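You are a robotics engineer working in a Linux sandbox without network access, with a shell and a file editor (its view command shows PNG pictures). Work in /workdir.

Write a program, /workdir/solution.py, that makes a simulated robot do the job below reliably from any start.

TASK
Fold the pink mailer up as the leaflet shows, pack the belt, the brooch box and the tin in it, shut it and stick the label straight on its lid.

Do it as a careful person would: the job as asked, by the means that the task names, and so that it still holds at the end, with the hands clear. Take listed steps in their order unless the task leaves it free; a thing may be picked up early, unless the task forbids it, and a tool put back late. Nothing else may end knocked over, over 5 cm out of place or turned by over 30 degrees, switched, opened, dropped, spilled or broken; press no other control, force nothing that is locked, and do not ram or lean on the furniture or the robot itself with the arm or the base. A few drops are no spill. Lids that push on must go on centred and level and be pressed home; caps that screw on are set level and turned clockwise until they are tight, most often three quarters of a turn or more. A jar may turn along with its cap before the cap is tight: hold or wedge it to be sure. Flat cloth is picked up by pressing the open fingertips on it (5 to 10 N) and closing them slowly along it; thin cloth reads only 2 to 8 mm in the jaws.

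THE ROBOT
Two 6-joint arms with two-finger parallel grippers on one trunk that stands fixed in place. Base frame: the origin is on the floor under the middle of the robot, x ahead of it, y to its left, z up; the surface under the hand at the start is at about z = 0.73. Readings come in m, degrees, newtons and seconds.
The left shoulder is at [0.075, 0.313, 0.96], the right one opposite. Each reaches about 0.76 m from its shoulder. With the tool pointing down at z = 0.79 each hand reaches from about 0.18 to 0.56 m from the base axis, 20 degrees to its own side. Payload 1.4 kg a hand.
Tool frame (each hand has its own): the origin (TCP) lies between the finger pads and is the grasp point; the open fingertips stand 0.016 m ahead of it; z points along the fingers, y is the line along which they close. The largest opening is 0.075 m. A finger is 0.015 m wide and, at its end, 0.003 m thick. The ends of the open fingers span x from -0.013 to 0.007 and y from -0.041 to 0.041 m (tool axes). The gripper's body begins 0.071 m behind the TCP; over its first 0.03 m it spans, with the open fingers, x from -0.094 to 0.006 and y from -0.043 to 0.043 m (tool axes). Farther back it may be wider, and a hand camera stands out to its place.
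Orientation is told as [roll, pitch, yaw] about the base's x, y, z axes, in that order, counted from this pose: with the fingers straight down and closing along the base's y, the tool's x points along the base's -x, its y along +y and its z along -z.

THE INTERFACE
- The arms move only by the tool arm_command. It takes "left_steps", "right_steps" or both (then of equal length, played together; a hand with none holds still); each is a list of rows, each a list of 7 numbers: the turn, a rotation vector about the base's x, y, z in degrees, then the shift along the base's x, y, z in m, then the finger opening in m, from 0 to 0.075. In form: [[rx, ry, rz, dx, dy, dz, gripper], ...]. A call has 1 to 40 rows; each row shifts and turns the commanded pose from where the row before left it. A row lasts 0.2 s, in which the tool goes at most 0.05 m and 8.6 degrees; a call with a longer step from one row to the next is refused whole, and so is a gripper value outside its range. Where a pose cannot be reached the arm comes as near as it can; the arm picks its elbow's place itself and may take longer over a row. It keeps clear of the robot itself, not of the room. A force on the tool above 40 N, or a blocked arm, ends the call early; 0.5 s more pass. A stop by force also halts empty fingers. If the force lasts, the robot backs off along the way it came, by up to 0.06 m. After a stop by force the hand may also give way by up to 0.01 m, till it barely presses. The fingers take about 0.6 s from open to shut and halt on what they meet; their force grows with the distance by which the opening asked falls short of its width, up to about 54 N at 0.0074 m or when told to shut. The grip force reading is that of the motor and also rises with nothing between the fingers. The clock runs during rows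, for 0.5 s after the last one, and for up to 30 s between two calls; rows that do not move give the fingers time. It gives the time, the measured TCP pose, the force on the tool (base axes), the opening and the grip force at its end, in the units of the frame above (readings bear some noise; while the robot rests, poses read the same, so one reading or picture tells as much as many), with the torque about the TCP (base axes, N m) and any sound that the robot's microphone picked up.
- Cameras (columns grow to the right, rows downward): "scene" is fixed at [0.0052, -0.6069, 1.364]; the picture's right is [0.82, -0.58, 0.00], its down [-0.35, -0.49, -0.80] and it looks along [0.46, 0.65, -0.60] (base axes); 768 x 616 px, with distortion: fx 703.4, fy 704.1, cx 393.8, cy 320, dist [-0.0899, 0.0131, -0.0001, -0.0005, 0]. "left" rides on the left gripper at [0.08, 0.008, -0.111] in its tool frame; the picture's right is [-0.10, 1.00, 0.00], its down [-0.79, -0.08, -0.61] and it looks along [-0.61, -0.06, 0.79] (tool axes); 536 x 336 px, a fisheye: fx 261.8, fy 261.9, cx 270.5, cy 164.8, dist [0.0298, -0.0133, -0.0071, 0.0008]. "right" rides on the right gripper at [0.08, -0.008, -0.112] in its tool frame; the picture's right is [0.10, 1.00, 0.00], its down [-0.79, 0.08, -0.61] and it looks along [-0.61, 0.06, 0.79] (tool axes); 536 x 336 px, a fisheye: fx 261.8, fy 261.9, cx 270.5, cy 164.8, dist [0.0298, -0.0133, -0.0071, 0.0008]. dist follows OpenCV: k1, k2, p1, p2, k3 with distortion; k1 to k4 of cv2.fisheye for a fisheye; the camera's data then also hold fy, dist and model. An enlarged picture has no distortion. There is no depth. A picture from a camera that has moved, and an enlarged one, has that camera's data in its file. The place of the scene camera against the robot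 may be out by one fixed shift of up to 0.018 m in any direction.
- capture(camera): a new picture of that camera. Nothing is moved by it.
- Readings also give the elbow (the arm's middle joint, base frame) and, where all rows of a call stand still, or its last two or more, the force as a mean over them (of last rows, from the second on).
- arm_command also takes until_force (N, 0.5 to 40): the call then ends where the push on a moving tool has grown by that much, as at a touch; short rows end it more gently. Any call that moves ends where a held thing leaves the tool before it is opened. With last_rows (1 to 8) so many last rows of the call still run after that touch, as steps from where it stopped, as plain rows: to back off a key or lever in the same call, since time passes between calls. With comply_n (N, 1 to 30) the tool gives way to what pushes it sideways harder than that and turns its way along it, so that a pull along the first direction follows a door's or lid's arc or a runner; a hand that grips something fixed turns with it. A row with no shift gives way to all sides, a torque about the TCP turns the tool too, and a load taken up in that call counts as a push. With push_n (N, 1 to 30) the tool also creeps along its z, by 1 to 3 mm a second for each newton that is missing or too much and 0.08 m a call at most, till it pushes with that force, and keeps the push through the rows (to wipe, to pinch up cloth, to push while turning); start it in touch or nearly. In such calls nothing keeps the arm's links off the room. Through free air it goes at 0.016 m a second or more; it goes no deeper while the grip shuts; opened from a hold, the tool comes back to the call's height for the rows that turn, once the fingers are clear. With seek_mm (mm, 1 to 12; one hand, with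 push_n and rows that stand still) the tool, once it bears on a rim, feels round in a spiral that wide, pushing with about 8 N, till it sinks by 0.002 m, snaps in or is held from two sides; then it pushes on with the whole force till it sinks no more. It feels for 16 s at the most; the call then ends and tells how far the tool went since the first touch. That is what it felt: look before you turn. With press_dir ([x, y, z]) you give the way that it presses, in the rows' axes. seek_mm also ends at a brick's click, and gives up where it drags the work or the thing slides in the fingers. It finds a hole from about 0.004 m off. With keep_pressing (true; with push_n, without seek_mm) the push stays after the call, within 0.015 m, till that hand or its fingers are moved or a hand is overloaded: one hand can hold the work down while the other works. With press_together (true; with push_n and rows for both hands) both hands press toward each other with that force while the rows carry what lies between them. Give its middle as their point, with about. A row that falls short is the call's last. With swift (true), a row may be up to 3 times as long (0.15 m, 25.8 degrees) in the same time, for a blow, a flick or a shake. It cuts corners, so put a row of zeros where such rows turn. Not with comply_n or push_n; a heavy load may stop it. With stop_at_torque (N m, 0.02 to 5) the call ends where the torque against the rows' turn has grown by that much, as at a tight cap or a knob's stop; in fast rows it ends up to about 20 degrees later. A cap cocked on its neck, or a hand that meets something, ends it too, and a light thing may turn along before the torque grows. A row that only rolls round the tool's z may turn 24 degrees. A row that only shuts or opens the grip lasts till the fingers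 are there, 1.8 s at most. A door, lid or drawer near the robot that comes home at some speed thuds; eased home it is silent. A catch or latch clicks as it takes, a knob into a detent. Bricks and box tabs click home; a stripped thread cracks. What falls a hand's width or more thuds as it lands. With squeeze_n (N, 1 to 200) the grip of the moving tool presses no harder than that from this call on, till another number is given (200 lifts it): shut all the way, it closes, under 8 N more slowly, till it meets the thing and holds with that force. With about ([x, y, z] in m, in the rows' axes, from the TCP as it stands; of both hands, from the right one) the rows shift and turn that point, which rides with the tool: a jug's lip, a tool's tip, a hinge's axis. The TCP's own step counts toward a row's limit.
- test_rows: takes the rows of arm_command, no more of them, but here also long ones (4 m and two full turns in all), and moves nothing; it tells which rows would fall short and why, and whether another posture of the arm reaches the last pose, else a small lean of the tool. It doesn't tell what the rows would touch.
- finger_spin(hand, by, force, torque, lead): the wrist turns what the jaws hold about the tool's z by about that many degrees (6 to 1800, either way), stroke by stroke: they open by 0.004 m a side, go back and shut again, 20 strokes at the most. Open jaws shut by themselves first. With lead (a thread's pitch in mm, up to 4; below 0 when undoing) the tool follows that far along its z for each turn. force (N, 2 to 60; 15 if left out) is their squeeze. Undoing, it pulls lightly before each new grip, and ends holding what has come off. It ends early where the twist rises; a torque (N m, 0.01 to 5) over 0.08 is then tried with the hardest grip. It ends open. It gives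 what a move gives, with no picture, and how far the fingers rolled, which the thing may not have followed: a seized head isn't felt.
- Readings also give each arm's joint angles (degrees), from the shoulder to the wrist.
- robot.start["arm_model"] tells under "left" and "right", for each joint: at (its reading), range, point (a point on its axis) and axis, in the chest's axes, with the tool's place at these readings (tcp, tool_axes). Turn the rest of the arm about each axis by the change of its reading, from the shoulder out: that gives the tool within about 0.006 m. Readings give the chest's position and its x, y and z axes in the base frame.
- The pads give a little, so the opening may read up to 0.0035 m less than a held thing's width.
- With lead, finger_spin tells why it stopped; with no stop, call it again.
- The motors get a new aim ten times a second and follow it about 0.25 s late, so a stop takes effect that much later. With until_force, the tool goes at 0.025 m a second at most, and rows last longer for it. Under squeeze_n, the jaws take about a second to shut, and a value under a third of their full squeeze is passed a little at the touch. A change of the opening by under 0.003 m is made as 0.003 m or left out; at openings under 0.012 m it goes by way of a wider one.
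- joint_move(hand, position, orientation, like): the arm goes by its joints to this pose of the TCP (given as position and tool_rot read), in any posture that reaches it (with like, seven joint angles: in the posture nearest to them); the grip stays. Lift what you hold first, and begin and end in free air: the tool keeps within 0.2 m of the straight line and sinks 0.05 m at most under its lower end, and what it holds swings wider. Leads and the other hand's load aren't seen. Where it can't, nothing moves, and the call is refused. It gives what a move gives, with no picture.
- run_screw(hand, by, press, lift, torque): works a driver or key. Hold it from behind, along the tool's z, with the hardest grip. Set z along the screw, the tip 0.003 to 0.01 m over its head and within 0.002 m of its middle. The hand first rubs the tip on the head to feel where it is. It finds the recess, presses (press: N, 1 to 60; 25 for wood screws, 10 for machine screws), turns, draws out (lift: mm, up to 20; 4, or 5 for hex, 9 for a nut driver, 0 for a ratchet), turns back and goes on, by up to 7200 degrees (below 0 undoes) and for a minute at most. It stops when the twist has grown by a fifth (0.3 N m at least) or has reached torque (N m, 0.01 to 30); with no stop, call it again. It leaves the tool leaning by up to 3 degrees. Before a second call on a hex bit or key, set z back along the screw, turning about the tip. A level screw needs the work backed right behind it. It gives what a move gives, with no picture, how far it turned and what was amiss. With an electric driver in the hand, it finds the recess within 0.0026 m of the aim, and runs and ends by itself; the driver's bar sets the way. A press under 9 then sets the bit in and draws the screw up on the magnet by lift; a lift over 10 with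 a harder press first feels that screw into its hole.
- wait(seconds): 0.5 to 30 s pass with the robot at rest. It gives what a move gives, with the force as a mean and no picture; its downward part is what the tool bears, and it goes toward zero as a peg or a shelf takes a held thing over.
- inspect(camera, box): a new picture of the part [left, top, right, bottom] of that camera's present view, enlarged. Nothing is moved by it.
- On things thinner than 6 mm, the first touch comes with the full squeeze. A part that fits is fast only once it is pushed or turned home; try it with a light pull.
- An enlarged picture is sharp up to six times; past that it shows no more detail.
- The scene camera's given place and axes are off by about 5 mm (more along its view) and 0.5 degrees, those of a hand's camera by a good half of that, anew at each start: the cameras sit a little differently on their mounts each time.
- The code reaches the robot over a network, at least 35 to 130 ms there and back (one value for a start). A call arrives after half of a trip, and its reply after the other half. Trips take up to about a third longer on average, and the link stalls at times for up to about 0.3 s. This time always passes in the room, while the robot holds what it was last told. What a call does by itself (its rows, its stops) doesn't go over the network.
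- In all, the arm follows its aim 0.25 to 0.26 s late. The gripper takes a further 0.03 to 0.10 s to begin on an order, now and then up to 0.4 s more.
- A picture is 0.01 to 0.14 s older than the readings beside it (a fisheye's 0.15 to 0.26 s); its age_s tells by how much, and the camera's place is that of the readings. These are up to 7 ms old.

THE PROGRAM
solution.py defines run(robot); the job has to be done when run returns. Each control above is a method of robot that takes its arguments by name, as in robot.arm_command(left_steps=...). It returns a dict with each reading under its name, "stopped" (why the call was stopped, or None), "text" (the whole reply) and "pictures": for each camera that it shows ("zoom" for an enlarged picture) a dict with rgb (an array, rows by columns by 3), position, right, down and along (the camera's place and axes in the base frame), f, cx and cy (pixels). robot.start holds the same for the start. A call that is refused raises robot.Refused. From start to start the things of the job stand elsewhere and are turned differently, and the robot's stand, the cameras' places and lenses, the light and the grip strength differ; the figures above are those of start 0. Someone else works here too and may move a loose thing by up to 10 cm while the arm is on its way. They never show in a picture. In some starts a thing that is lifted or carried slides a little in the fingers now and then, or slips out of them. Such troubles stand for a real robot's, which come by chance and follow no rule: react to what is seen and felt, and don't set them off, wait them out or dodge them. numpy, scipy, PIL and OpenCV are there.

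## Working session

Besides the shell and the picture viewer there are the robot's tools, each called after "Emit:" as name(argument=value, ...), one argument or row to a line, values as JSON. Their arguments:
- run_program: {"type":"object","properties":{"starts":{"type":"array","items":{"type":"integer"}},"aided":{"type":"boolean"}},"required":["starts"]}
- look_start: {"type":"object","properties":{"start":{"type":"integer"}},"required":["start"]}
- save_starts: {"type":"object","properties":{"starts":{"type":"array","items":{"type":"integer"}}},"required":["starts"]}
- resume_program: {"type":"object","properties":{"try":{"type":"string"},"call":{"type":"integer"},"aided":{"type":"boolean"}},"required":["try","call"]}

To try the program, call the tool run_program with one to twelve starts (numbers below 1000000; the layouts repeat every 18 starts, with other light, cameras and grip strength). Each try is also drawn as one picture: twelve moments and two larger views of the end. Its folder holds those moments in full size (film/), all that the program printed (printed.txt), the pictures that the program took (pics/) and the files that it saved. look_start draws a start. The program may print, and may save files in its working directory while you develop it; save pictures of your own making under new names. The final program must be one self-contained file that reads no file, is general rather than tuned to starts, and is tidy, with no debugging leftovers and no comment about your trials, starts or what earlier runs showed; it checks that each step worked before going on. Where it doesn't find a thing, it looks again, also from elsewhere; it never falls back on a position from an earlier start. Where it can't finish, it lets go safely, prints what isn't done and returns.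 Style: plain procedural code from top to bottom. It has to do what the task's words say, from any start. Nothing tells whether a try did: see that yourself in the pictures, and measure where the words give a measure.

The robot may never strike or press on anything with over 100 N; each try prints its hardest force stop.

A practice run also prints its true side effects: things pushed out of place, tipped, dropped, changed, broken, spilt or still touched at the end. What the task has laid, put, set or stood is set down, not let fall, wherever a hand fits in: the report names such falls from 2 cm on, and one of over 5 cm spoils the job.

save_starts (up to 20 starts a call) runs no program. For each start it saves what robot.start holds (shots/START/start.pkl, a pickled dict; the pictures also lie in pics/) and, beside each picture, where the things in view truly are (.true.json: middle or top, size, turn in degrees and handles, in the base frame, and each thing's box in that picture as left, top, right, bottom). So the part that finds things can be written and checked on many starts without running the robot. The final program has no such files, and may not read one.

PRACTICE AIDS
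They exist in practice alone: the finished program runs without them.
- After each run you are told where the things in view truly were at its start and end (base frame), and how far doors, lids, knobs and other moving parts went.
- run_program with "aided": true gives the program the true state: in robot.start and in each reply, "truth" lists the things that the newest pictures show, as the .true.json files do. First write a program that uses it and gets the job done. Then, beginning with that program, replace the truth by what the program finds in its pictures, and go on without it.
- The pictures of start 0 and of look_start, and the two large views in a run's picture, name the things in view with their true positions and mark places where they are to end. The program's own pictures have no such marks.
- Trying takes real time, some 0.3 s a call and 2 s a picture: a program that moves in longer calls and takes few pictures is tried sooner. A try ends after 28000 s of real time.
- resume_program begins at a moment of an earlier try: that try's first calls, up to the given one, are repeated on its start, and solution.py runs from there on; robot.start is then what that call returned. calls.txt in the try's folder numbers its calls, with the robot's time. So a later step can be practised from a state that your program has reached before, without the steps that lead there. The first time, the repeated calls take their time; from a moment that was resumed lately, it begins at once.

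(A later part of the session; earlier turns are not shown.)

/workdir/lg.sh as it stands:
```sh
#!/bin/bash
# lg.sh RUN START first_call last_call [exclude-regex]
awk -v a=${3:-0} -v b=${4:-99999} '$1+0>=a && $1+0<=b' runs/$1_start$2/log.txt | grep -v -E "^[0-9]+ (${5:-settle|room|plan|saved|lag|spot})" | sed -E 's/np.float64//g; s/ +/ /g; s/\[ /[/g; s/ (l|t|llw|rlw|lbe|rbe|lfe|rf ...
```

```bash
cd /workdir; for s in 66 75; do echo "--- $s"; a=$(grep "===== 8" runs/092_start$s/log.txt | cut -d' ' -f1); W=200 ./lg.sh 092 $s $a $((a+260)) "settle|room|saved|plan " | head -32; done
```

```text
--- 66
1204 ===== 8 do_left_flaps t=1490 real=1464
1204 place 4.1 [367.8 -27.4 730.7] -82.8 0
1220 pinched 2.2 r aim [63. 54.3 93.5] is [62.6 55.7 94.2] M[379 -37 731] -84 t0 bw=89 fw=89 rbe=90 rfe=90 riw=90 row=90 rwt=90
1234 LOOK 3 c=0.92 moved -1.4,2.4,-0.1 l:-1 t:2 | err -0.5,-0.0,-0.7 | M[380 -36 732] -84 t0 bw=90 fw=89 rbe=90 rfe=90 riw=90 row=90 rwt=90
1248 lag -11 r 44 extra 0.0 moved [1. -1. -0.] M[378 -38 732] -83 t0 bw=90 rbe=90 rfe=90 riw=90 rlw=3 row=90 rwt=90 t=20
1250 lag -2 r 44 extra -0.7 moved [0. -1. -0.] M[378 -38 732] -83 t0 bw=90 l=2 rbe=90 rfe=90 riw=90 rlw=3 row=90 rwt=90 t=23
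1252 lag -3 r 44 extra -0.7 moved [-1. -1. -0.] M[378 -38 732] -83 t0 bw=90 l=2 rbe=90 rfe=90 riw=90 rlw=3 row=90 rwt=90 t=38
1254 lag -14 r 50 extra -0.7 moved [-0. -1. -0.] M[378 -38 732] -83 t0 bw=90 l=2 rbe=90 rfe=90 riw=90 rlw=3 row=90 rwt=90 t=50
1256 lag -17 r 50 extra -0.7 moved [0. -1. -0.] M[378 -38 732] -83 t0 bw=90 l=2 rbe=90 rfe=90 riw=90 rlw=3 row=90 rwt=90 t=57
1258 lag -20 r 51 extra -0.7 moved [2. -1. -0.] M[378 -38 732] -83 t1 bw=90 l=2 rbe=90 rfe=90 riw=90 rlw=4 row=90 rwt=90 t=65
1260 lag -25 r 52 extra -0.7 moved [3. -1. -0.] M[378 -38 732] -83 t1 bw=90 rbe=90 rfe=90 riw=90 rlw=4 row=90 rwt=90 t=73
1262 lag -35 r 72 extra -0.7 moved [7. 0. -0.] M[380 -36 732] -84 t1 bw=90 rbe=90 rfe=90 riw=90 rlw=2 row=90 rwt=90 t=50
1264 lag -14 r 56 extra -0.7 moved [7. 1. -0.] M[382 -35 733] -86 t2 bw=90 rbe=90 rfe=90 riw=90 row=90 rwt=90 t=21
1266 lag -3 r 54 extra -0.7 moved [6. 1. -0.] M[382 -35 733] -86 t2 bw=90 rbe=90 rfe=90 riw=90 row=90 rwt=90 t=20
1268 lag 9 r 54 extra -0.7 moved [6. 1. -0.] M[382 -35 733] -86 t2 bw=90 rbe=90 rfe=90 riw=90 row=90 rwt=90 t=20
1270 lag 20 r 51 extra 0.3 moved [7. 2. -0.] M[383 -34 733] -86 t2 bw=90 rbe=90 rfe=90 riw=90 row=90 rwt=90 t=19
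1272 lag 20 r 52 extra 2.8 moved [7. 2. -0.] M[383 -34 733] -86 t2 bw=90 rbe=90 rfe=90 riw=90 rlw=-2 row=90 rwt=90 t=20
1274 lag 20 r 52 extra 3.0 moved [7. 2. -0.] M[383 -34 733] -87 t2 bw=90 rbe=90 rfe=90 riw=90 rlw=-2 row=90 rwt=90 t=21
1276 lag -29 r 32 extra 3.0 moved [2. 1. 0.] M[383 -35 732] -86 t0 bw=90 lwt=88 rbe=90 rfe=90 riw=90 rlw=-2 row=90 rwt=90 t=-39
1278 tuck l aim [-30.6 23.2 146.9] is [-29.9 40.1 139.5] M[383 -35 732] -86 t0 bw=90 lwt=88 rbe=90 riw=90 rlw=-2 row=90 rwt=90 t=-40
1292 LOOK 3 c=0.92 moved -1.0,2.8,-0.6 l:-1 t:-4 | err -1.6,1.8,-0.3 | M[381 -36 732] -85 t0 bw=90 fw=90 rbe=90 rfe=90 riw=90 row=90 rwt=90 t=-6
1321 LOOK 6 c=0.95 moved 1.2,-1.6,-0.2 l:-1 t:-5 llw:0 | err 0.6,0.1,-0.5 | M[381 -35 731] -85 t0 lwt=88 rbe=90 rfe=90 riw=90 row=90 rwt=90
1321 place 3.9 [371.3 -25.7 730.7] -83.7 0
1345 pinched 2.2 r aim [63. 54.5 93.5] is [63.6 53.3 91.5] M[381 -35 732] -85 t0 bw=90 fw=90 rbe=90 rfe=90 riw=90 row=90 rwt=90 t=-6
1359 LOOK 3 c=0.92 moved -0.9,-1.3,-0.8 l:-1 t:-5 | err -0.4,-1.2,-1.3 | M[381 -35 732] -85 t0 bw=90 fw=90 rbe=90 rfe=90 riw=90 row=90 rwt=89 t=-6
1373 lag -37 r 56 extra 0.0 moved [8. -0. -1.] M[381 -35 733] -85 t1 bw=90 rbe=90 rfe=90 riw=90 rlw=2 row=90 rwt=89 t=46
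1375 lag -26 r 54 extra -0.7 moved [7. 0. -1.] M[381 -35 733] -85 t2 bw=90 rbe=90 rfe=90 riw=90 rlw=2 row=90 rwt=89 t=49
1377 lag -22 r 53 extra -0.7 moved [6. -0. -1.] M[381 -35 733] -85 t2 bw=90 rbe=90 rfe=90 riw=90 rlw=2 row=90 rwt=89 t=60
1379 lag -24 r 53 extra -0.7 moved [6. -0. -1.] M[381 -35 733] -85 t1 bw=90 rbe=90 rfe=90 riw=90 rlw=2 row=90 rwt=89 t=62
1381 lag -28 r 54 extra -0.7 moved [6. -0. -1.] M[381 -35 733] -85 t2 bw=90 rbe=90 rfe=90 riw=90 rlw=2 row=90 rwt=89 t=70
1383 lag -43 r 78 extra -0.7 moved [12. 0. -1.] M[382 -34 733] -86 t2 bw=90 l=-2 rbe=90 rfe=90 riw=90 rlw=2 row=90 rwt=89 t=35
1385 lag -21 r 50 extra -0.7 moved [5. -1. -0.] M[382 -34 732] -86 t1 bw=90 rbe=90 rfe=90 riw=90 row=90 rwt=89 t=32
--- 75
1305 ===== 8 do_left_flaps t=1545 real=1433
1305 place 11.4 [390.1 -1.1 730.6] -90.8 0
1325 pinched 2.4 r aim [63. 54.9 97.5] is [61.7 54.9 96.8] M[401 -9 731] -92 t0 bw=89 fw=89 rfe=90 riw=90 row=90 rwt=90
1339 LOOK 3 c=0.92 moved -1.2,-0.8,-0.2 l:-2 t:2 | err -1.3,-1.4,0.3 | M[400 -9 732] -92 t0 bw=90 fw=89 rfe=90 riw=90 row=90 rwt=90
1357 lag -13 r 45 extra 0.0 moved [2. -1. -0.] M[399 -10 732] -91 t0 bw=90 fw=90 rfe=90 riw=90 rlw=2 row=90 rwt=90 t=24
1359 lag -2 r 44 extra -0.7 moved [1. -1. 0.] M[399 -10 732] -91 t0 bw=90 fw=90 rfe=90 riw=90 rlw=2 row=90 rwt=90 t=25
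1361 lag -8 r 44 extra -0.7 moved [1. -1. -0.] M[399 -10 732] -91 t0 bw=90 fw=90 rfe=90 riw=90 rlw=3 row=90 rwt=90 t=32
1363 lag -15 r 45 extra -0.7 moved [1. -1. -0.] M[399 -10 732] -91 t0 bw=90 fw=90 rfe=90 riw=90 rlw=3 row=90 rwt=90 t=44
1365 lag -28 r 51 extra -0.7 moved [2. -1. -0.] M[399 -10 732] -91 t1 bw=90 fw=90 lwt=83 rfe=90 riw=90 rlw=3 row=90 rwt=90 t=62
1367 lag -44 r 89 extra -0.7 moved [16. -4. -1.] M[404 -8 736] -95 t5 bw=90 lwt=83 rfe=90 riw=90 rlw=2 row=90 rwt=90 t=35
1369 lag -17 r 47 extra -0.7 moved [8. -1. -1.] M[404 -8 735] -94 t4 bw=90 lwt=83 l=2 rfe=90 riw=90 row=90 rwt=90 t=30
1371 lag -14 r 48 extra -0.7 moved [5. -1. -1.] M[404 -9 734] -94 t2 bw=90 lwt=83 rfe=90 riw=90 row=90 rwt=90 t=30
1373 lag -8 r 50 extra -0.7 moved [4. -1. -0.] M[403 -9 733] -94 t2 bw=90 lwt=83 rfe=90 riw=90 row=90 rwt=90 t=28
1375 lag -2 r 46 extra -0.7 moved [5. -1. -0.] M[403 -9 733] -94 t2 bw=90 lwt=83 rfe=90 riw=90 row=90 rwt=90 t=22
1377 tuck l aim [-29.5 21. 148.9] is [-36.5 20.3 146.4] M[403 -9 733] -94 t2 bw=90 lwt=83 rfe=90 riw=90 row=90 rwt=90 t=22
1391 LOOK 3 c=0.93 moved 0.3,2.6,-1.0 l:-3 t:29 | err -0.9,-1.8,0.3 | M[403 -9 732] -93 t0 bw=90 fw=90 rfe=90 riw=90 row=90 rwt=90 t=26
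1420 LOOK 6 c=0.95 moved 0.4,-0.7,0.8 l:-2 t:28 llw:-0 | err -0.6,-1.5,0.0 !lwt:90/83 | M[402 -9 731] -92 t0 lfe=90 lwt=83 rfe=90 riw=90 row=90 rwt=90
1420 place 18.6 [391.3 -0.6 730.6] -91.3 0
1440 pinched 2.4 r aim [63. 55. 97.5] is [62.3 55.6 97.2] M[402 -9 731] -92 t0 bw=90 fw=90 rfe=90 riw=90 row=90 rwt=90 t=26
1454 LOOK 3 c=0.94 moved -0.9,0.5,-0.2 l:-2 t:28 | err -1.5,-1.0,0.8 | M[402 -9 732] -93 t0 bw=90 fw=90 rfe=90 riw=90 row=90 rwt=90 t=26
1472 lag -42 r 71 extra 0.0 moved [9. -2. -1.] M[403 -8 734] -93 t3 bw=90 fw=90 lwt=83 rfe=90 riw=90 row=90 rwt=90 t=35
1474 lag -23 r 49 extra -0.7 moved [6. -0. -0.] M[404 -8 734] -94 t2 bw=90 lwt=83 rfe=90 riw=90 row=90 rwt=90 t=35
1476 lag -19 r 49 extra -0.7 moved [2. 1. -0.] M[403 -8 732] -93 t1 bw=90 lwt=83 rfe=90 riw=90 row=90 rwt=90 t=35
1478 lag -14 r 49 extra -0.7 moved [1. 1. -0.] M[403 -8 732] -93 t0 bw=90 lwt=83 rfe=90 riw=90 row=90 rwt=90 t=35
1480 lag -15 r 49 extra -0.7 moved [-0. 0. -0.] M[402 -9 732] -93 t0 bw=90 lwt=83 rfe=90 riw=90 row=90 rwt=90 t=35
1482 lag -12 r 49 extra -0.7 moved [-2. 1. -0.] M[402 -9 732] -93 t0 bw=90 lwt=83 rfe=90 riw=90 row=90 rwt=90 t=33
1484 tuck l aim [-30.1 16.3 148.5] is [-36.2 15.7 138. ] M[402 -9 732] -93 t0 bw=90 lwt=83 rfe=90 riw=90 row=90 rwt=90 t=33
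1498 LOOK 3 c=0.94 moved 0.3,-0.9,0.0 l:-2 t:29 | err -1.2,-1.9,0.8 | M[402 -9 732] -93 t0 bw=90 fw=90 rfe=90 riw=90 row=90 rwt=90 t=26
1527 LOOK 6 c=0.94 moved 0.8,0.6,-0.1 l:-1 t:27 llw:-0 | err -0.4,-1.3,0.7 !lwt:90/83 | M[402 -9 731] -93 t0 lfe=90 low=90 lwt=83 rfe=90 row=90 rwt=90
1527 place 25.7 [391.5 -0.7 730.6] -91.7 0
1551 pinched 2.4 r aim [63. 54.7 97.5] is [63.3 56.1 98.9] M[402 -9 731] -93 t0 bw=90 fw=90 rfe=90 riw=90 row=90 rwt=90 t=26
1565 LOOK 3 c=0.94 moved -1.3,0.1,0.1 l:-2 t:28 | err -1.6,-2.2,0.8 | M[403 -9 732] -93 t0 bw=90 fw=90 rfe=90 riw=90 row=90 rwt=90 t=26
```

```bash
cd /workdir; grep -n "^def \|^# ---" src/80_pack.py; sed -n '/^# ---.*lid/,/^# ---.*label/p' src/80_pack.py
```

```text
3:# ---------------------------------------------------------------- packing
12:def is_packed(name):
20:def grip_pose(foot, tilt, heading, gap):
25:def grips(name, foot, tilts, yaw=None, rooms=(20,)):
35:def put_work():
40:def halfway_place(name, tilt):
52:def pick(name, path):
77:def above(way):
82:def put(name, down):
101:def push_aside(name):
115:def carry_in(name):
134:def pack(name):
149:# ---------------------------------------------------------------- the lid
151:def lid_work():
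163:def pinch_tuck(hand):
178:def tuck_is_folded():
182:def wing_is_folded(hand):
186:def fold_wing(hand):
192:def fold_tuck_and_left_wing():
206:def fold_right_wing():
214:def shut_path(start, tuck, swing, flip, first_tilt):
251:def lid_is_shut():
255:def shut_work(start=0.0, tuck=68.0):
259:def keep_up(hand, path, most=4.0):
274:def shut_lid():
298:# ---------------------------------------------------------------- the label
305:def label_is_on():
310:def label_axes(yaw, pitch, swing, flip):
317:def label_pick(swing, flip):
328:def label_work():
348:def stick_label():
# ---------------------------------------------------------------- the lid

def lid_work():
    """Paths by which the right hand takes the upright lid by its edge, over its flat wing and clear of the tuck flap."""
    across, up, _ = panel_axes("lid")

    def path(pitch, y, flip):
        way = pose(on_mailer(*on_panel("lid", 63, y)), tool(-cos(pitch) * across - sin(pitch) * up, flip * up), 36)
        return [shifted(way, -82 * way["R"][:, 2]), shifted(way, -40 * way["R"][:, 2]), way]

    return work("right", [path(pitch, y, flip) for pitch, y in ((22, 146), (30, 145), (38, 143), (46, 150)) for flip in (1, -1)],
                shapes=[folded({"tuck": angle}, ("lid", "right lid wing")) for angle in (fold("tuck"), 60, 120)])


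def pinch_tuck(hand):
    """Take the folded tuck flap, and so keep the lid upright."""
    s = SIDE[hand]
    across, along, face = panel_axes("tuck")

    def path(slant, flip):
        z = -s * sin(slant) * across - cos(slant) * along
        way = pose(on_mailer(*on_panel("tuck", s * 35, 240)), tool(z, flip * cross(z, face)), 30)
        return [shifted(way, -62 * way["R"][:, 2]), way]

    pinch(hand, roomiest(hand, (path(slant, flip) for slant in (45, 35, 55, 25, 65) for flip in (1, -1)),
                         [folded(without=("tuck",))]))
    bear(hand, 5, on_mailer(*on_panel("lid", s * 20, 218.5)))


def tuck_is_folded():
    return fold("tuck") > 52


def wing_is_folded(hand):
    return fold(hand + " lid wing") > 86.5


def fold_wing(hand):
    """A wing is bent far over, so that it springs back to just beyond square."""
    name = hand + " lid wing"
    fold_flap(hand, name, (77.5 * SIDE[hand], 168), 165 if fold(name) < 70 else 170, (2.45, 1.2))


def fold_tuck_and_left_wing():
    """The tuck flap is left short of square, so that its spring will hold the lid shut."""
    if make_room([lid_work(), shut_work()]):
        return
    pinch("right", best_path(lid_work()))
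    bear("right", 10)
    look("lid", "tuck")
    if not tuck_is_folded():
        fold_flap("left", "tuck", (-30, 218.5), 122, (6, 3), 44, (6.8, 7.6, 8.4, 9.2, 10.2))
        look("lid", "tuck")
    if tuck_is_folded() and not wing_is_folded("left"):
        fold_wing("left")


def fold_right_wing():
    if make_room([lid_work(), shut_work()]):
        return
    pinch_tuck("left")
    look("lid", "tuck")
    fold_wing("right")


def shut_path(start, tuck, swing, flip, first_tilt):
    """One finger bends the tuck flap in, the other leads the lid down behind it and presses it home."""
    hinge = on_panel("lid", 0, 115)

    def ray(angle):
        return vec(0, -sin(angle), cos(angle))

    def way(behind, tilt, gap, force, drive):
        R = tool(cos(swing) * ray(180 + tilt) - sin(swing) * X_AXIS, flip * X_AXIS)
        middle = on_mailer(*(behind + gap / 2 * ray(90 + tilt)))
        return dict(pose(middle, R, gap, along_mailer(0, *force)), drive=along_mailer(*drive))

    def both(lid, tuck, force=(0, 0), drive=(0, 0, 0), wider=0.0, rise=0.0):
        corner, tilt = hinge + 103.5 * ray(lid), np.interp(lid, (0, 60), (first_tilt, 30))
        ahead = corner + 37 * ray(lid + tuck) + CARD / 2 * ray(lid + tuck - 90)
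        line, back = ray(90 + tilt), ray(lid - 90)
        gap = wider + (CARD / 2 - (ahead - corner) @ back) / (-line @ back)
        return way(ahead - gap * line + rise * UP, tilt, gap, force, drive)

    def bending(tuck, wider):
        """A push toward the lid's crease bends the tuck flap and leaves the lid as it is."""
        inward = -unit(103.5 * ray(start) + 37 * ray(start + tuck))
        return both(start, tuck, (0.3, -4.5) if start < 15 else 1.5 * inward[1:], inward, wider)

    def leading(lid):
        force = (-np.interp(lid, (15, 40), (2, 0)) * (start < 15), np.interp(lid, (15, 45), (-4.5, -2.5)) if start < 15 else -1)
        return both(lid, np.interp(lid, (0, 60), (122, 114)), force, ray(lid + 90))

    def one(lid, tilt, gap, force=3.5):
        return way(hinge + 72 * ray(lid) + CARD / 2 * ray(lid - 90), tilt, gap, (0, -force), ray(lid + 90))

    return [both(start, tuck, wider=10, rise=35), both(start, tuck, wider=10, rise=6), both(start, tuck, wider=8),
            bending(90, 6), bending(105, 5), bending(122, 0),
            *(leading(lid) for lid in (10, 20, 30, 40, 50, 58, 64, 69) if lid > start + 3),
            one(71, 15, 44), one(74, 0, 50), one(76, 0, 62), one(82, 0, 62), one(90, 0, 62), one(90, 0, 62, 9)]


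def lid_is_shut():
    return fold("lid") + fold("back wall") > 174


def shut_work(start=0.0, tuck=68.0):
    return work("right", [shut_path(start, tuck, swing, flip, tilt) for tilt in (-14, -6) for swing in (0, 15, 30) for flip in (1, -1)])


def keep_up(hand, path, most=4.0):
    """Follow waypoints, and push the harder along the way that each one drives, the more the hand lags."""
    extra = 0.0
    for way in path:
        for _ in range(3):
            move({hand: shifted(way, force=way["force"] + extra * way["drive"])}, speed=7, push=2)
            lag = (way["p"] - true_pose(hand)[0]) @ way["drive"]
            closeup(); show(hand, f"lid {read_gap(hand):.1f} lag {lag:.1f} extra {extra:.1f}")  #dev
            last, extra = extra, float(np.clip(extra + 0.6 * lag / softness(hand, way["drive"]), 0, most))
            if lag < 4 or last == most:
                break
        if lag > 18:
            raise Failed("the lid does not go down")


def shut_lid():
    """The left fingers stand on the table where the mailer would slide to: before it, or behind it if the lid is half down."""
    start = np.clip(fold("lid") - 3, 0, 55)
    if start < 15 and make_room([shut_work(), label_work()]):
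        return
    path = best_path(shut_work(start, fold("tuck")))
    side = -1 if start < 15 else 1
    entry, stops = along_mailer(0, 20 * side, 22), [(x, 61.5 * side, 0) for x in (-25, -40, -55, -70)]
    stop = holding_pose("left", stops, path[-2::-2], [{"lid": 45, "tuck": 120}], 10, (0,), entry, 60)
    if stop:
        press_on("left", stop, 10, entry)
    enter("right", path)
    move({"right": path[1]}, speed=8)
    settle("right")
    move({"right": path[2]}, speed=7, rest=0)
    keep_up("right", path[3:-1])
    release("left")
    go_home("left")
    move({"right": path[-1]}, push=2)
    closeup(); show("right", "lid end")  #dev
    release("right", [slack(path[-1]), slack(path[-1], 150)])
    MAILER["folds"].update({"lid": 90.0, "tuck": 90.0})


# ---------------------------------------------------------------- the label
```

```bash
cd /workdir; a=$(grep "===== 3" runs/092_start69/log.txt | cut -d' ' -f1); W=190 ./lg.sh 092 69 $a 2000 "settle|room|saved|plan |lag " | head -50; echo; W=200 ./lg.sh 092 71 0 300 "settle" | tail -12; cat src/50_start.py
```

```text
420 LOOK 6 c=0.73 moved 2.1,3.9,-2.2 fw:81 bw:80 l:2 | err -0.9,0.3,-0.9 | M[397 -87 732] -91 t0 fw=82
420 ===== 3 do_right_ears t=481 real=477
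420 place 3.8 [358. -30. 730.6] -90.0 0
444 pinched 2.4 l aim [-38. -59.6 35.5] is [-36.7 -60.8 34.5] M[398 -87 732] -92 t0 bw=80 fw=80
462 LOOK 3 c=0.72 moved 2.3,-3.9,-0.4 bw:77 | err 1.4,-1.7,-0.2 | M[367 -25 732] -90 t0 bw=78 fw=89
502 right front ear r aim [49.8 -32.9 11.9] is [49.9 -32.2 11. ] M[368 -25 732] -90 t0 bw=78 fw=89 rfe=160
542 right back ear r aim [49.2 36.9 14.8] is [48.9 36. 12.9] M[368 -25 732] -90 t0 bw=75 fw=89 rbe=154 rfe=91
575 LOOK 6 c=0.73 moved -2.3,2.1,-0.1 fw:82 bw:74 rfe:91 rbe:87 | err -0.9,-0.6,-0.3 | M[368 -25 731] -90 t0 rbe=87 rfe=91
575 ===== 4 do_left_ears t=631 real=685
575 place 54.9 [374. -90. 730.6] -90.0 0
599 pinched 2.4 r aim [38. -59. 35.6] is [37.5 -59.5 36.5] M[368 -25 732] -90 t0 bw=75 fw=82 rbe=87 rfe=91
617 LOOK 3 c=0.91 moved -5.1,2.6,0.9 bw:115 | err -6.1,2.1,0.2 !bw:115/75 | M[386 -85 731] -89 t0 bw=75 fw=89 rbe=87 rfe=91
659 left front ear l aim [-49.8 -33.9 11.6] is [-49.8 -34.1 9.8] M[386 -85 731] -89 t0 bw=75 fw=90 lfe=156 rbe=87 rfe=91
693 left back ear l aim [-47.1 33.5 1.3] is [-50.4 29.2 1.1] M[389 -90 732] -92 t0 bw=53 fw=89 lbe=121 lfe=88 rbe=87 rfe=91
728 LOOK 6 c=0.77 moved 8.2,0.8,-2.2 fw:82 bw:73 lfe:90 lbe:67 | err -0.9,-0.1,-1.0 | M[389 -88 731] -90 t0 fw=82 rbe=87 rfe=91
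728 place 52.0 [374. -90. 730.6] -90.0 0
746 pinched 2.4 r aim [38. -59. 35.6] is [37.3 -59.5 35.3] M[390 -88 732] -90 t0 bw=75 fw=81 lfe=88 rbe=87 rfe=91
764 LOOK 3 c=0.85 moved -1.4,5.3,0.3 bw:116 | err -3.3,0.8,-0.5 !bw:116/74 | M[390 -86 731] -89 t0 bw=74 fw=89 lfe=88 rbe=87 rfe=91
796 left back ear l aim [-47.8 32.3 1.4] is [-52. 27.7 1.3] M[392 -90 732] -91 t0 bw=68 fw=89 lbe=132 lfe=88 rbe=86 rfe=90
831 LOOK 6 c=0.79 moved 4.0,-0.2,-1.1 fw:82 bw:78 lfe:89 lbe:73 | err -1.4,-0.4,-0.6 | M[391 -88 731] -90 t0 fw=82 rbe=86 rfe=90
831 place 52.0 [374. -90. 730.6] -90.0 0
855 pinched 2.4 r aim [38. -59. 35.6] is [39.3 -61.4 34.3] M[390 -88 732] -90 t0 bw=79 fw=81 lfe=88 rbe=86 rfe=90
875 LOOK 3 c=0.88 moved -0.7,3.3,-0.3 bw:115 | err -2.7,0.8,-0.1 !bw:115/78 | M[388 -86 731] -90 t0 bw=78 fw=89 lfe=88 rbe=86 rfe=90
905 left back ear l aim [-48.5 32.6 2. ] is [-50.1 28.7 1.7] M[391 -90 731] -93 t0 bw=46 fw=89 lbe=125 lfe=88 rbe=86 rfe=90
940 LOOK 6 c=0.76 moved 1.5,0.1,-0.6 fw:82 bw:70 lfe:90 lbe:74 | err -1.2,-0.1,-0.7 | M[389 -86 731] -90 t0 fw=82 rbe=86 rfe=90
940 place 51.9 [374. -90. 730.6] -90.0 0
956 pinched 2.4 r aim [38. -59. 35.6] is [36.8 -58.3 36.7] M[391 -86 732] -90 t0 bw=72 fw=81 lbe=76 lfe=88 rbe=86 rfe=90
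974 LOOK 3 c=0.87 moved -1.2,4.3,-0.1 bw:114 | err -2.2,-0.2,-0.9 !bw:114/72 | M[390 -85 731] -89 t0 bw=72 fw=89 lfe=88 rbe=86 rfe=90
1004 left back ear l aim [-49.3 30.2 2.8] is [-50.6 29.5 1.9] M[391 -88 731] -91 t0 bw=49 fw=88 lbe=126 lfe=88 rbe=86 rfe=90
1039 LOOK 6 c=0.75 moved 3.5,2.0,-1.1 fw:81 bw:58 lfe:90 lbe:75 | err -0.6,-0.2,-0.9 | M[392 -87 731] -90 t0 fw=82 rbe=86 rfe=90
1039 place 52.1 [374. -90. 730.6] -90.0 0
1059 pinched 2.4 r aim [38. -59.1 35.6] is [38.4 -59.2 35.1] M[393 -87 732] -90 t0 bw=60 fw=81 lbe=76 lfe=88 rbe=86 rfe=90
1077 LOOK 3 c=0.84 moved -0.7,5.7,-0.7 bw:116 | err -2.6,0.1,-0.5 !bw:116/61 | M[391 -86 731] -90 t0 bw=61 fw=89 lbe=76 lfe=88 rbe=86 rfe=90
1111 left back ear l aim [-49. 31.5 1.6] is [-52.7 25.7 1.7] M[392 -87 731] -91 t0 bw=43 fw=88 lbe=131 lfe=88 rbe=86 rfe=90
1148 LOOK 6 c=0.75 moved 0.9,-1.9,-0.2 fw:82 bw:57 lfe:90 lbe:76 | err -0.8,-0.7,-0.7 | M[390 -85 731] -90 t0 fw=82 rbe=86 rfe=90
1148 EXC try: step()

0 ===== 0 get_ready t=0 real=0
51 calibration views right 10
83 calibration views left 1
83 EXC try: step()
 ~~~~^^
 File "solution.py", line 2693, in get_ready
 calibrate()
 ~~~~~~~~~^^
 File "solution.py", line 1470, in calibrate
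 raise Failed(f"the {hand} hand's camera does not make out the mailer")
<run_path>.Failed: the left hand's camera does not make out the mailer



# ---------------------------------------------------------------- first look and calibration

def leaning(hand, point, tilt, roll=0.0, swing=0.0):
    """Tool axes that point down and, by the tilt, away from the shoulder."""
    out = turn(swing * UP) @ unit((point - SHOULDER[hand]) * (1, 1, 0))
    z = sin(tilt) * out - cos(tilt) * UP
    return turn(roll * z) @ axes(z, -out)


def find_blank():
    """Look from above, from several places if need be, until the blank's outline fits a picture."""
    for x, y in ((290, 110), (360, 170), (250, 40), (330, 260)):
        for hand in HANDS[::-1]:
            point = vec(x, -y * SIDE[hand], 930)
            travel(hand, pose(point, leaning(hand, point, 8, 0, -15 * SIDE[hand]), 75), rest=2)
            view = take(hand)
            _, MAILER["place"], MAILER["yaw"] = search_blank(view)
            if study(view, 4.5):
                adjust_arms([view])
                return view
            travel(hand, home(hand))
    raise Failed("the flat mailer was not found")


def calibration_poses(hand, view):
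    """Varied poses from which the hand's camera sees much of the blank."""
    chance = np.random.default_rng(1)
    edges = cut_edges(MAILER, view["eye"])[0]
    ways = []
    for roll in np.tile([-75, -40, 0, 40, 75], 150):
        point = on_mailer(*chance.uniform((-150, -120, 115), (150, 80, 150)))
        way = pose(point, leaning(hand, point, chance.uniform(0, 40), roll, chance.uniform(-50, 50)), 75)
        pixels = project(view, edges, point + way["R"] @ view["mounted"][0], way["R"] @ view["mounted"][1])
        shown = ((np.abs(pixels - (view["cx"], 105)) < (230, 95)).all(1)).mean()
        if (shown > 0.55 and sum(r == roll for r, _ in ways) < 2 and inverse(hand, point, way["R"])[1] > 12
                and clearance(hand, way) > 45):
            ways.append((roll, way))
    return [way for _, way in sorted(ways, key=lambda item: inverse(hand, item[1]["p"], item[1]["R"])[0][5])]


def touch_blank(hand):
    """Joint readings with the fingertips resting on the card, which tell their height."""
    touches = []
    for x, y in ((110, 0), (20, 120), (20, -85)):
        point = on_mailer(SIDE[hand] * x, y, CARD)
        tilts = [t for t in range(0, 50, 8) if inverse(hand, point + 30 * UP, leaning(hand, point, t))[1] > 12]
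        ways = [pose(point, leaning(hand, point, tilt, roll)) for tilt in tilts for roll in (0, 50, -50)]
        ways = [way for way in ways if room_gaps(hand, way, []).min() > 25]
        if ways:
            press_on(hand, shifted(ways[0], overhang(ways[0]["R"]) * UP), 4)
            touches.append((hand, read_joints(hand), ARM[hand]["load"]))
            release(hand)
    travel(hand, home(hand))
    return touches


def calibrate():
    """The blank, whose outline is known, serves to measure where the hands truly are."""
    for hand in HANDS:
        aim = ARM[hand]["aim"]
        move({hand: pose(aim["p"] + UP * max(0, 940 - aim["p"][2]), aim["R"], aim["gap"])})
        jump(hand, home(hand))
    views = [find_blank()]
    for hand in (views[0]["camera"], other(views[0]["camera"])):
        good = 0
        for way in calibration_poses(hand, views[0]):
            travel(hand, way, rest=2)
            view = take(hand)
            if study(view, 3 if good > 2 else 7.5):
                views.append(view)
                good += 1
                if good == 3:
                    adjust_arms(views)
        travel(hand, home(hand))
        note("calibration views", hand, good)  #dev
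        if good < 4:
            raise Failed(f"the {hand} hand's camera does not make out the mailer")
    adjust_arms(views)
    touches = []
    for hand in HANDS:
        jump(hand, home(hand))
        touches += touch_blank(hand)
    adjust_arms(views, touches)
    STATE["table edge"] = outline_points()[:, 0].min() - 8
    note("calibrated", MAILER["place"], MAILER["yaw"], [(ARM[h]["offset"], ARM[h]["mount"]) for h in HANDS])  #dev
    note("touch misses", [round(forward(h, q + joint_error(h, q, l))[0][2] - 733 - overhang(forward(h, q)[1]), 1) for h, q, l in touches])  #dev
    return views
```

```bash
cd /workdir; cat src/44_fit.py src/45_look.py
```

```text
# ---------------------------------------------------------------- fitting the folded mailer to pictures

def family(name, without=()):
    """A panel and those that hang on it."""
    return [name] + [kin for child, panel in PANELS.items() if panel["parent"] == name and child not in without
                     for kin in family(child, without)]


def rims(mailer, names):
    """Points round some panels, the directions along and out of their rims, and the panels' normals."""
    frames, parts = panel_frames(mailer), []
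    for name in names:
        (R, t), rim = frames[name], PANELS[name]["rim"]
        parts.append([rim[:, :2] @ R[:, :2].T + t, rim[:, 2:] @ R[:, :2].T, rim[:, :1:-1] * (1, -1) @ R[:, :2].T, R[:, 2] + 0 * rim[:, :1]])
    return np.concatenate(parts, 1)


def near_face(view, rim):
    """A rim's points on the face that the camera sees, and how squarely it sees it."""
    facing = dot(unit(view["eye"] - rim[0]), rim[3])
    return rim[0] + np.sign(facing) * CARD / 2 * rim[3], np.abs(facing[..., 0])


def rim_scores(view, rim, width, shifts=0.0):
    """1 where a rim has card within it and another tone outside, -1 far from any card, 0 where it is hidden."""
    points, facing = near_face(view, rim)
    across, pixels = edge_pixels(view, points, rim[1], rim[2])[1], project(view, points + shifts)
    inner, outer = (sample(view["tones"], pixels + k * width * across) for k in (-1, 1))
    card = np.clip((pinkness(inner) - 0.025) / 0.04, 0, 1)
    contrast = ((inner - outer)[..., :3] ** 2).sum(-1) + 6 * np.maximum(pinkness(inner - outer), 0) ** 2
    weight = np.minimum(facing / 0.25, 1) * (1 - inner[..., 3]) * (1 - outer[..., 3])
    return weight * card * contrast / (contrast + 0.04) - np.clip((sample(view["off card"], pixels) - width - 2) / 4, 0, 1)


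def on_show(view, frames, rim):
    return first_hit(frames, view["eye"], (rim[0] - rim[2]).reshape(-1, 3)).reshape(rim.shape[1:-1]) > 0.975


def on_skyline(view, frames, rim):
    return np.isinf(first_hit(frames, view["eye"], rim[0] + 4 * rim[2]))


def fit_place(views, mailer, width, reach, without=(), count=1):
    """The best places within so many steps of the width, as mailers."""
    steps = np.arange(-reach, reach + 1) * width
    spins, shifts = steps[np.abs(steps) < 100] / 2, plane_grid(steps, steps, 0).reshape(-1, 1, 3)
    rim, scores = rims(mailer, family("base", without))[:, ::1 + int(width / 4)], np.zeros((len(spins), len(shifts)))
    for view in views:
        shown = rim[:, on_show(view, panel_frames(mailer), rim)]
        shown[0] -= mailer["place"]
        for score, spin in zip(scores, spins if shown.size else ()):
            turned = shown @ turn(spin * UP).T
            turned[0] += mailer["place"]
            score += rim_scores(view, turned, width, shifts).sum(1)
    best = []
    for i, k in zip(*np.unravel_index(np.argsort(-scores, axis=None), scores.shape)):
        place = mailer["place"] + shifts[k, 0]
        if all(np.linalg.norm(place - found["place"]) > 3 * width for found in best):
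            best.append(dict(mailer, place=place, yaw=mailer["yaw"] + spins[i]))
        if len(best) == count:
            break
    return best


def refolded(mailer, angles):
    """The mailer with some folds changed. A wall's narrow top bends as much as its inner wall does."""
    tops = {name.replace("inner wall", "wall top"): angle for name, angle in angles.items()}
    return dict(mailer, folds={name: float(angle) for name, angle in {**mailer["folds"], **angles, **tops}.items()})


def covered(view, mailer, names):
    """The pixels that some panels cover, at half the picture's size."""
    mask, frames = np.zeros(view["off card"][::2, ::2].shape, np.uint8), panel_frames(mailer)
    for R, t, rim in ((*frames[name], PANELS[name]["rim"]) for name in names if "wall top" not in name):
        cv2.fillPoly(mask, [np.round(project(view, rim[:, :2] @ R[:, :2].T + t) / 2).astype(np.int32)], 1)
    return mask


def off_table(view):
    """The pixels that look past the table's edge, where the floor may have the card's colour."""
    edge, mask = STATE["table edge"], np.zeros_like(view["off card"])
    corners = edge_samples([[(edge, -900), (edge, 900), (edge - 700, 900), (edge - 700, -900), (edge, -900)]], 15)[:, :2]
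    return cv2.fillPoly(mask, [project(view, np.c_[corners, 0 * corners[:, 0] + MAILER["place"][2]]).astype(np.int32)], 1)


def fit_fold(views, mailer, name, without):
    """The fold at which a panel's rim shows best, and at which it accounts for card that no other panel does."""
    held = any(ARM[hand]["way_out"] for hand in HANDS)
    most = 121 if name != "lid" else fold(name) + 15 if held else 184 - mailer["folds"].get("back wall", 0)
    angles, panels = np.arange(-6, min(most, 121), 3.0), family(name, without)
    choices = [refolded(mailer, {name: angle}) for angle in angles]
    rim = np.stack([rims(choice, panels) for choice in choices], 1)
    rest = {kin: frame for kin, frame in panel_frames(mailer).items() if kin not in family(name)}
    others, total = rims(mailer, rest), -np.minimum(np.abs(angles - fold(name)), 30) / 5
    for view in views:
        taken = np.zeros_like(view["off card"])
        for pixel in project(view, others[0, on_show(view, rest, others)]):
            cv2.circle(taken, tuple(map(round, pixel)), 4, 1, -1)
        scores = rim_scores(view, rim, 3.5)
        worth = on_show(view, rest, rim) * (1 - 0.7 * sample(taken, project(view, rim[0])))
        gains = np.minimum(0.5 - np.minimum(view["off card"] / 3, 1.5), 0.5 - view["off table"] / 2) * (1 - view["behind arms"])
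        gains = gains[::2, ::2] * (1 - cv2.dilate(covered(view, mailer, rest), np.ones((3, 3))))
        total += np.where(scores > 0, worth * scores, scores).sum(1)
        total += [(gains * covered(view, choice, panels)).sum() / 15 for choice in choices]
    return choices[total.argmax()]


def polish(views, mailer, names):
    """Fit the place, the folds and the small errors of the cameras' poses to the edges. Gives the mailer and the mended views."""
    count = 3 + len(names)
    spread = np.r_[10, 10, 5, [8] * len(names), np.tile([1.5] * 3 + [0.35] * 3, len(views))]

    def changed(x):
        moved = dict(mailer, place=mailer["place"] + (x[0], x[1], 0), yaw=mailer["yaw"] + x[2])
        return (refolded(moved, {name: mailer["folds"][name] + more for name, more in zip(names, x[3:])}),
                [dict(view, eye=view["eye"] + e[:3], axes=turn(e[3:]) @ view["axes"]) for view, e in zip(views, x[count:].reshape(-1, 6))])

    def misses(x):
        model, cameras = changed(x)
        rim = rims(model, PANELS)
        return np.concatenate([dot(project(view, near_face(view, rim[:, use])[0]) - found, across)[:, 0]
                               for view, (use, found, across) in zip(cameras, matches)])

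    x = np.zeros(len(spread))
    for reach in (6, 5, 4, 3, 2.5):
        (model, cameras), matches = changed(x), []
        rim, frames = rims(model, PANELS), panel_frames(model)
        for view in cameras:
            points, facing = near_face(view, rim)
            pixels, across = edge_pixels(view, points, rim[1], rim[2])
            shift, drop = nearest_drop(view, pixels, across, reach)
            use = (on_show(view, frames, rim) & (on_skyline(view, frames, rim) | IS_CUT) & (facing > 0.2) & (drop > 3)
                   & (sample(view["behind arms"], pixels) < 0.1))
            matches.append((use, (pixels + shift[:, None] * across)[use], across[use]))
        owner = np.repeat(np.arange(len(views)), [use.sum() for use, _, _ in matches])
        steps = np.vstack([np.eye(len(x))[:count], np.c_[np.zeros((6, count)), np.tile(np.eye(6), len(views))]])
        miss = misses(x)
        slope = np.array([(misses(x + 0.01 * step) - miss) / 0.01 for step in steps]).T
        slope = np.hstack([slope[:, :count], *(slope[:, count:] * (owner == k)[:, None] for k in range(len(views)))])
        step = np.zeros(len(x))
        for _ in range(5):
            weighted = slope / (1 + ((miss + slope @ step) / (reach / 4)) ** 2)[:, None] / 2
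            step = -np.linalg.solve(weighted.T @ slope + np.diag(spread ** -2), weighted.T @ miss + x / spread ** 2)
        x = x + step
    return changed(x)


def clearness_of(views, mailer):
    """The share of the mailer's outline that has pink within it and none outside."""
    rim, frames, hits, count = rims(mailer, PANELS), panel_frames(mailer), 0, 10
    for view in views:
        shown = rim[:, on_skyline(view, frames, rim) & (near_face(view, rim)[1] > 0.2)]
        if shown.size:
            pixels, across = edge_pixels(view, near_face(view, shown)[0], shown[1], shown[2])
            inner, outer = (sample(view["tones"], pixels + k * across) for k in (-4, 4))
            seen = inner[:, 3] + outer[:, 3] + sample(view["off table"], pixels + 4 * across) == 0
            hits, count = hits + (seen & (pinkness(inner - outer) > 0.03)).sum(), count + seen.sum()
    return hits / count


def fit_near(views, mailer, names):
    """(mailer, how clearly it shows) from a guess at its place."""
    for _ in range(3):
        guess = mailer
        for width, reach in ((6, 3), (3, 2)):
            mailer, = fit_place(views, dict(mailer, folds=MAILER["folds"]), width, reach, names)
        for name in names:
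            mailer = fit_fold(views, mailer, name, names)
        mailer, mended = polish(views, mailer, names)
        if np.linalg.norm(mailer["place"] - guess["place"]) + 2 * abs(mailer["yaw"] - guess["yaw"]) < 15:
            break
    return mailer, clearness_of(mended, mailer)


def fit_mailer(views, names):
    """Find where the mailer lies and how far some panels are folded. Tells whether it was made out."""
    names = [name for name in PANELS if name in names and name not in STATE["locked"] and "wall top" not in name]
    views = [{**view, "off table": off_table(view)} for view in views]
    mailer, clearness = fit_near(views, dict(MAILER), names)
    if clearness < 0.65:
        guesses = fit_place(views, dict(MAILER), 11, 12, names, 5)
        mailer, clearness = max([(mailer, clearness)] + [fit_near(views, guess, names) for guess in guesses], key=lambda fit: fit[1])
    report(views, names, mailer, clearness)  #dev
    if clearness > 0.5:
        MAILER.update(mailer)
    return clearness > 0.5


# ---------------------------------------------------------------- looking at the mailer as it is folded

def view_poses(hand, eye, target):
    """Poses, rolled every way, in which the hand's camera sees a target just over its fingers."""
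    place, camera_axes = ARM[hand]["camera"]
    ahead = unit(target - eye)
    aimed = axes(ahead, cross(ahead, Y_AXIS + 0.01)) @ turn(vec(-13, 0, 0)) @ camera_axes.T
    R = np.array([turn(roll * ahead) @ aimed for roll in range(0, 360, 15)])
    return pose(eye - R @ place, R, 75)


def view_from(hand, eyes, target):
    """A picture from the first of some places that the hand's camera can take, or None."""
    for eye in eyes:
        ways = view_poses(hand, eye, target)
        q, margin = inverse(hand, ways["p"], ways["R"])
        fit = np.flatnonzero((margin > 10) & (clearance(hand, ways) > 35))
        if len(fit):
            best = fit[np.abs(q[fit] - ARM[hand]["q"]).sum(1).argmin()]
            if attempt(travel, hand, pose(ways["p"][best], ways["R"][best], 75), 2):
                return take(hand)
    note("no view", hand, in_mailer(eyes[0]))  #dev
    return None


def mailer_views(hand, higher):
    s = SIDE[hand]
    views = []
    for x, y, z in ((190, -90, 270), (270, 50, 230), (70, -30, 380)):
        eyes = [on_mailer(s * (x + dx), y + dy, z + dz + higher) for dx, dy, dz in
                ((0, 0, 0), (0, 0, 35), (30, 25, 35), (30, -30, 35), (60, 0, 70), (0, 50, 70), (90, -40, 70))]
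        views.append(view_from(hand, eyes, on_mailer(0, 15, 55)))
    go_home(hand)
    return [view for view in views if view]


def look(*names):
    """With the hands that are free, find where the mailer lies and how far these panels are folded."""
    for higher in (0, 60, 120):
        views = [view for hand in HANDS if not ARM[hand]["way_out"] for view in mailer_views(hand, higher)]
        if views and fit_mailer(views, names):
            return
    raise Failed("the mailer cannot be made out")
```

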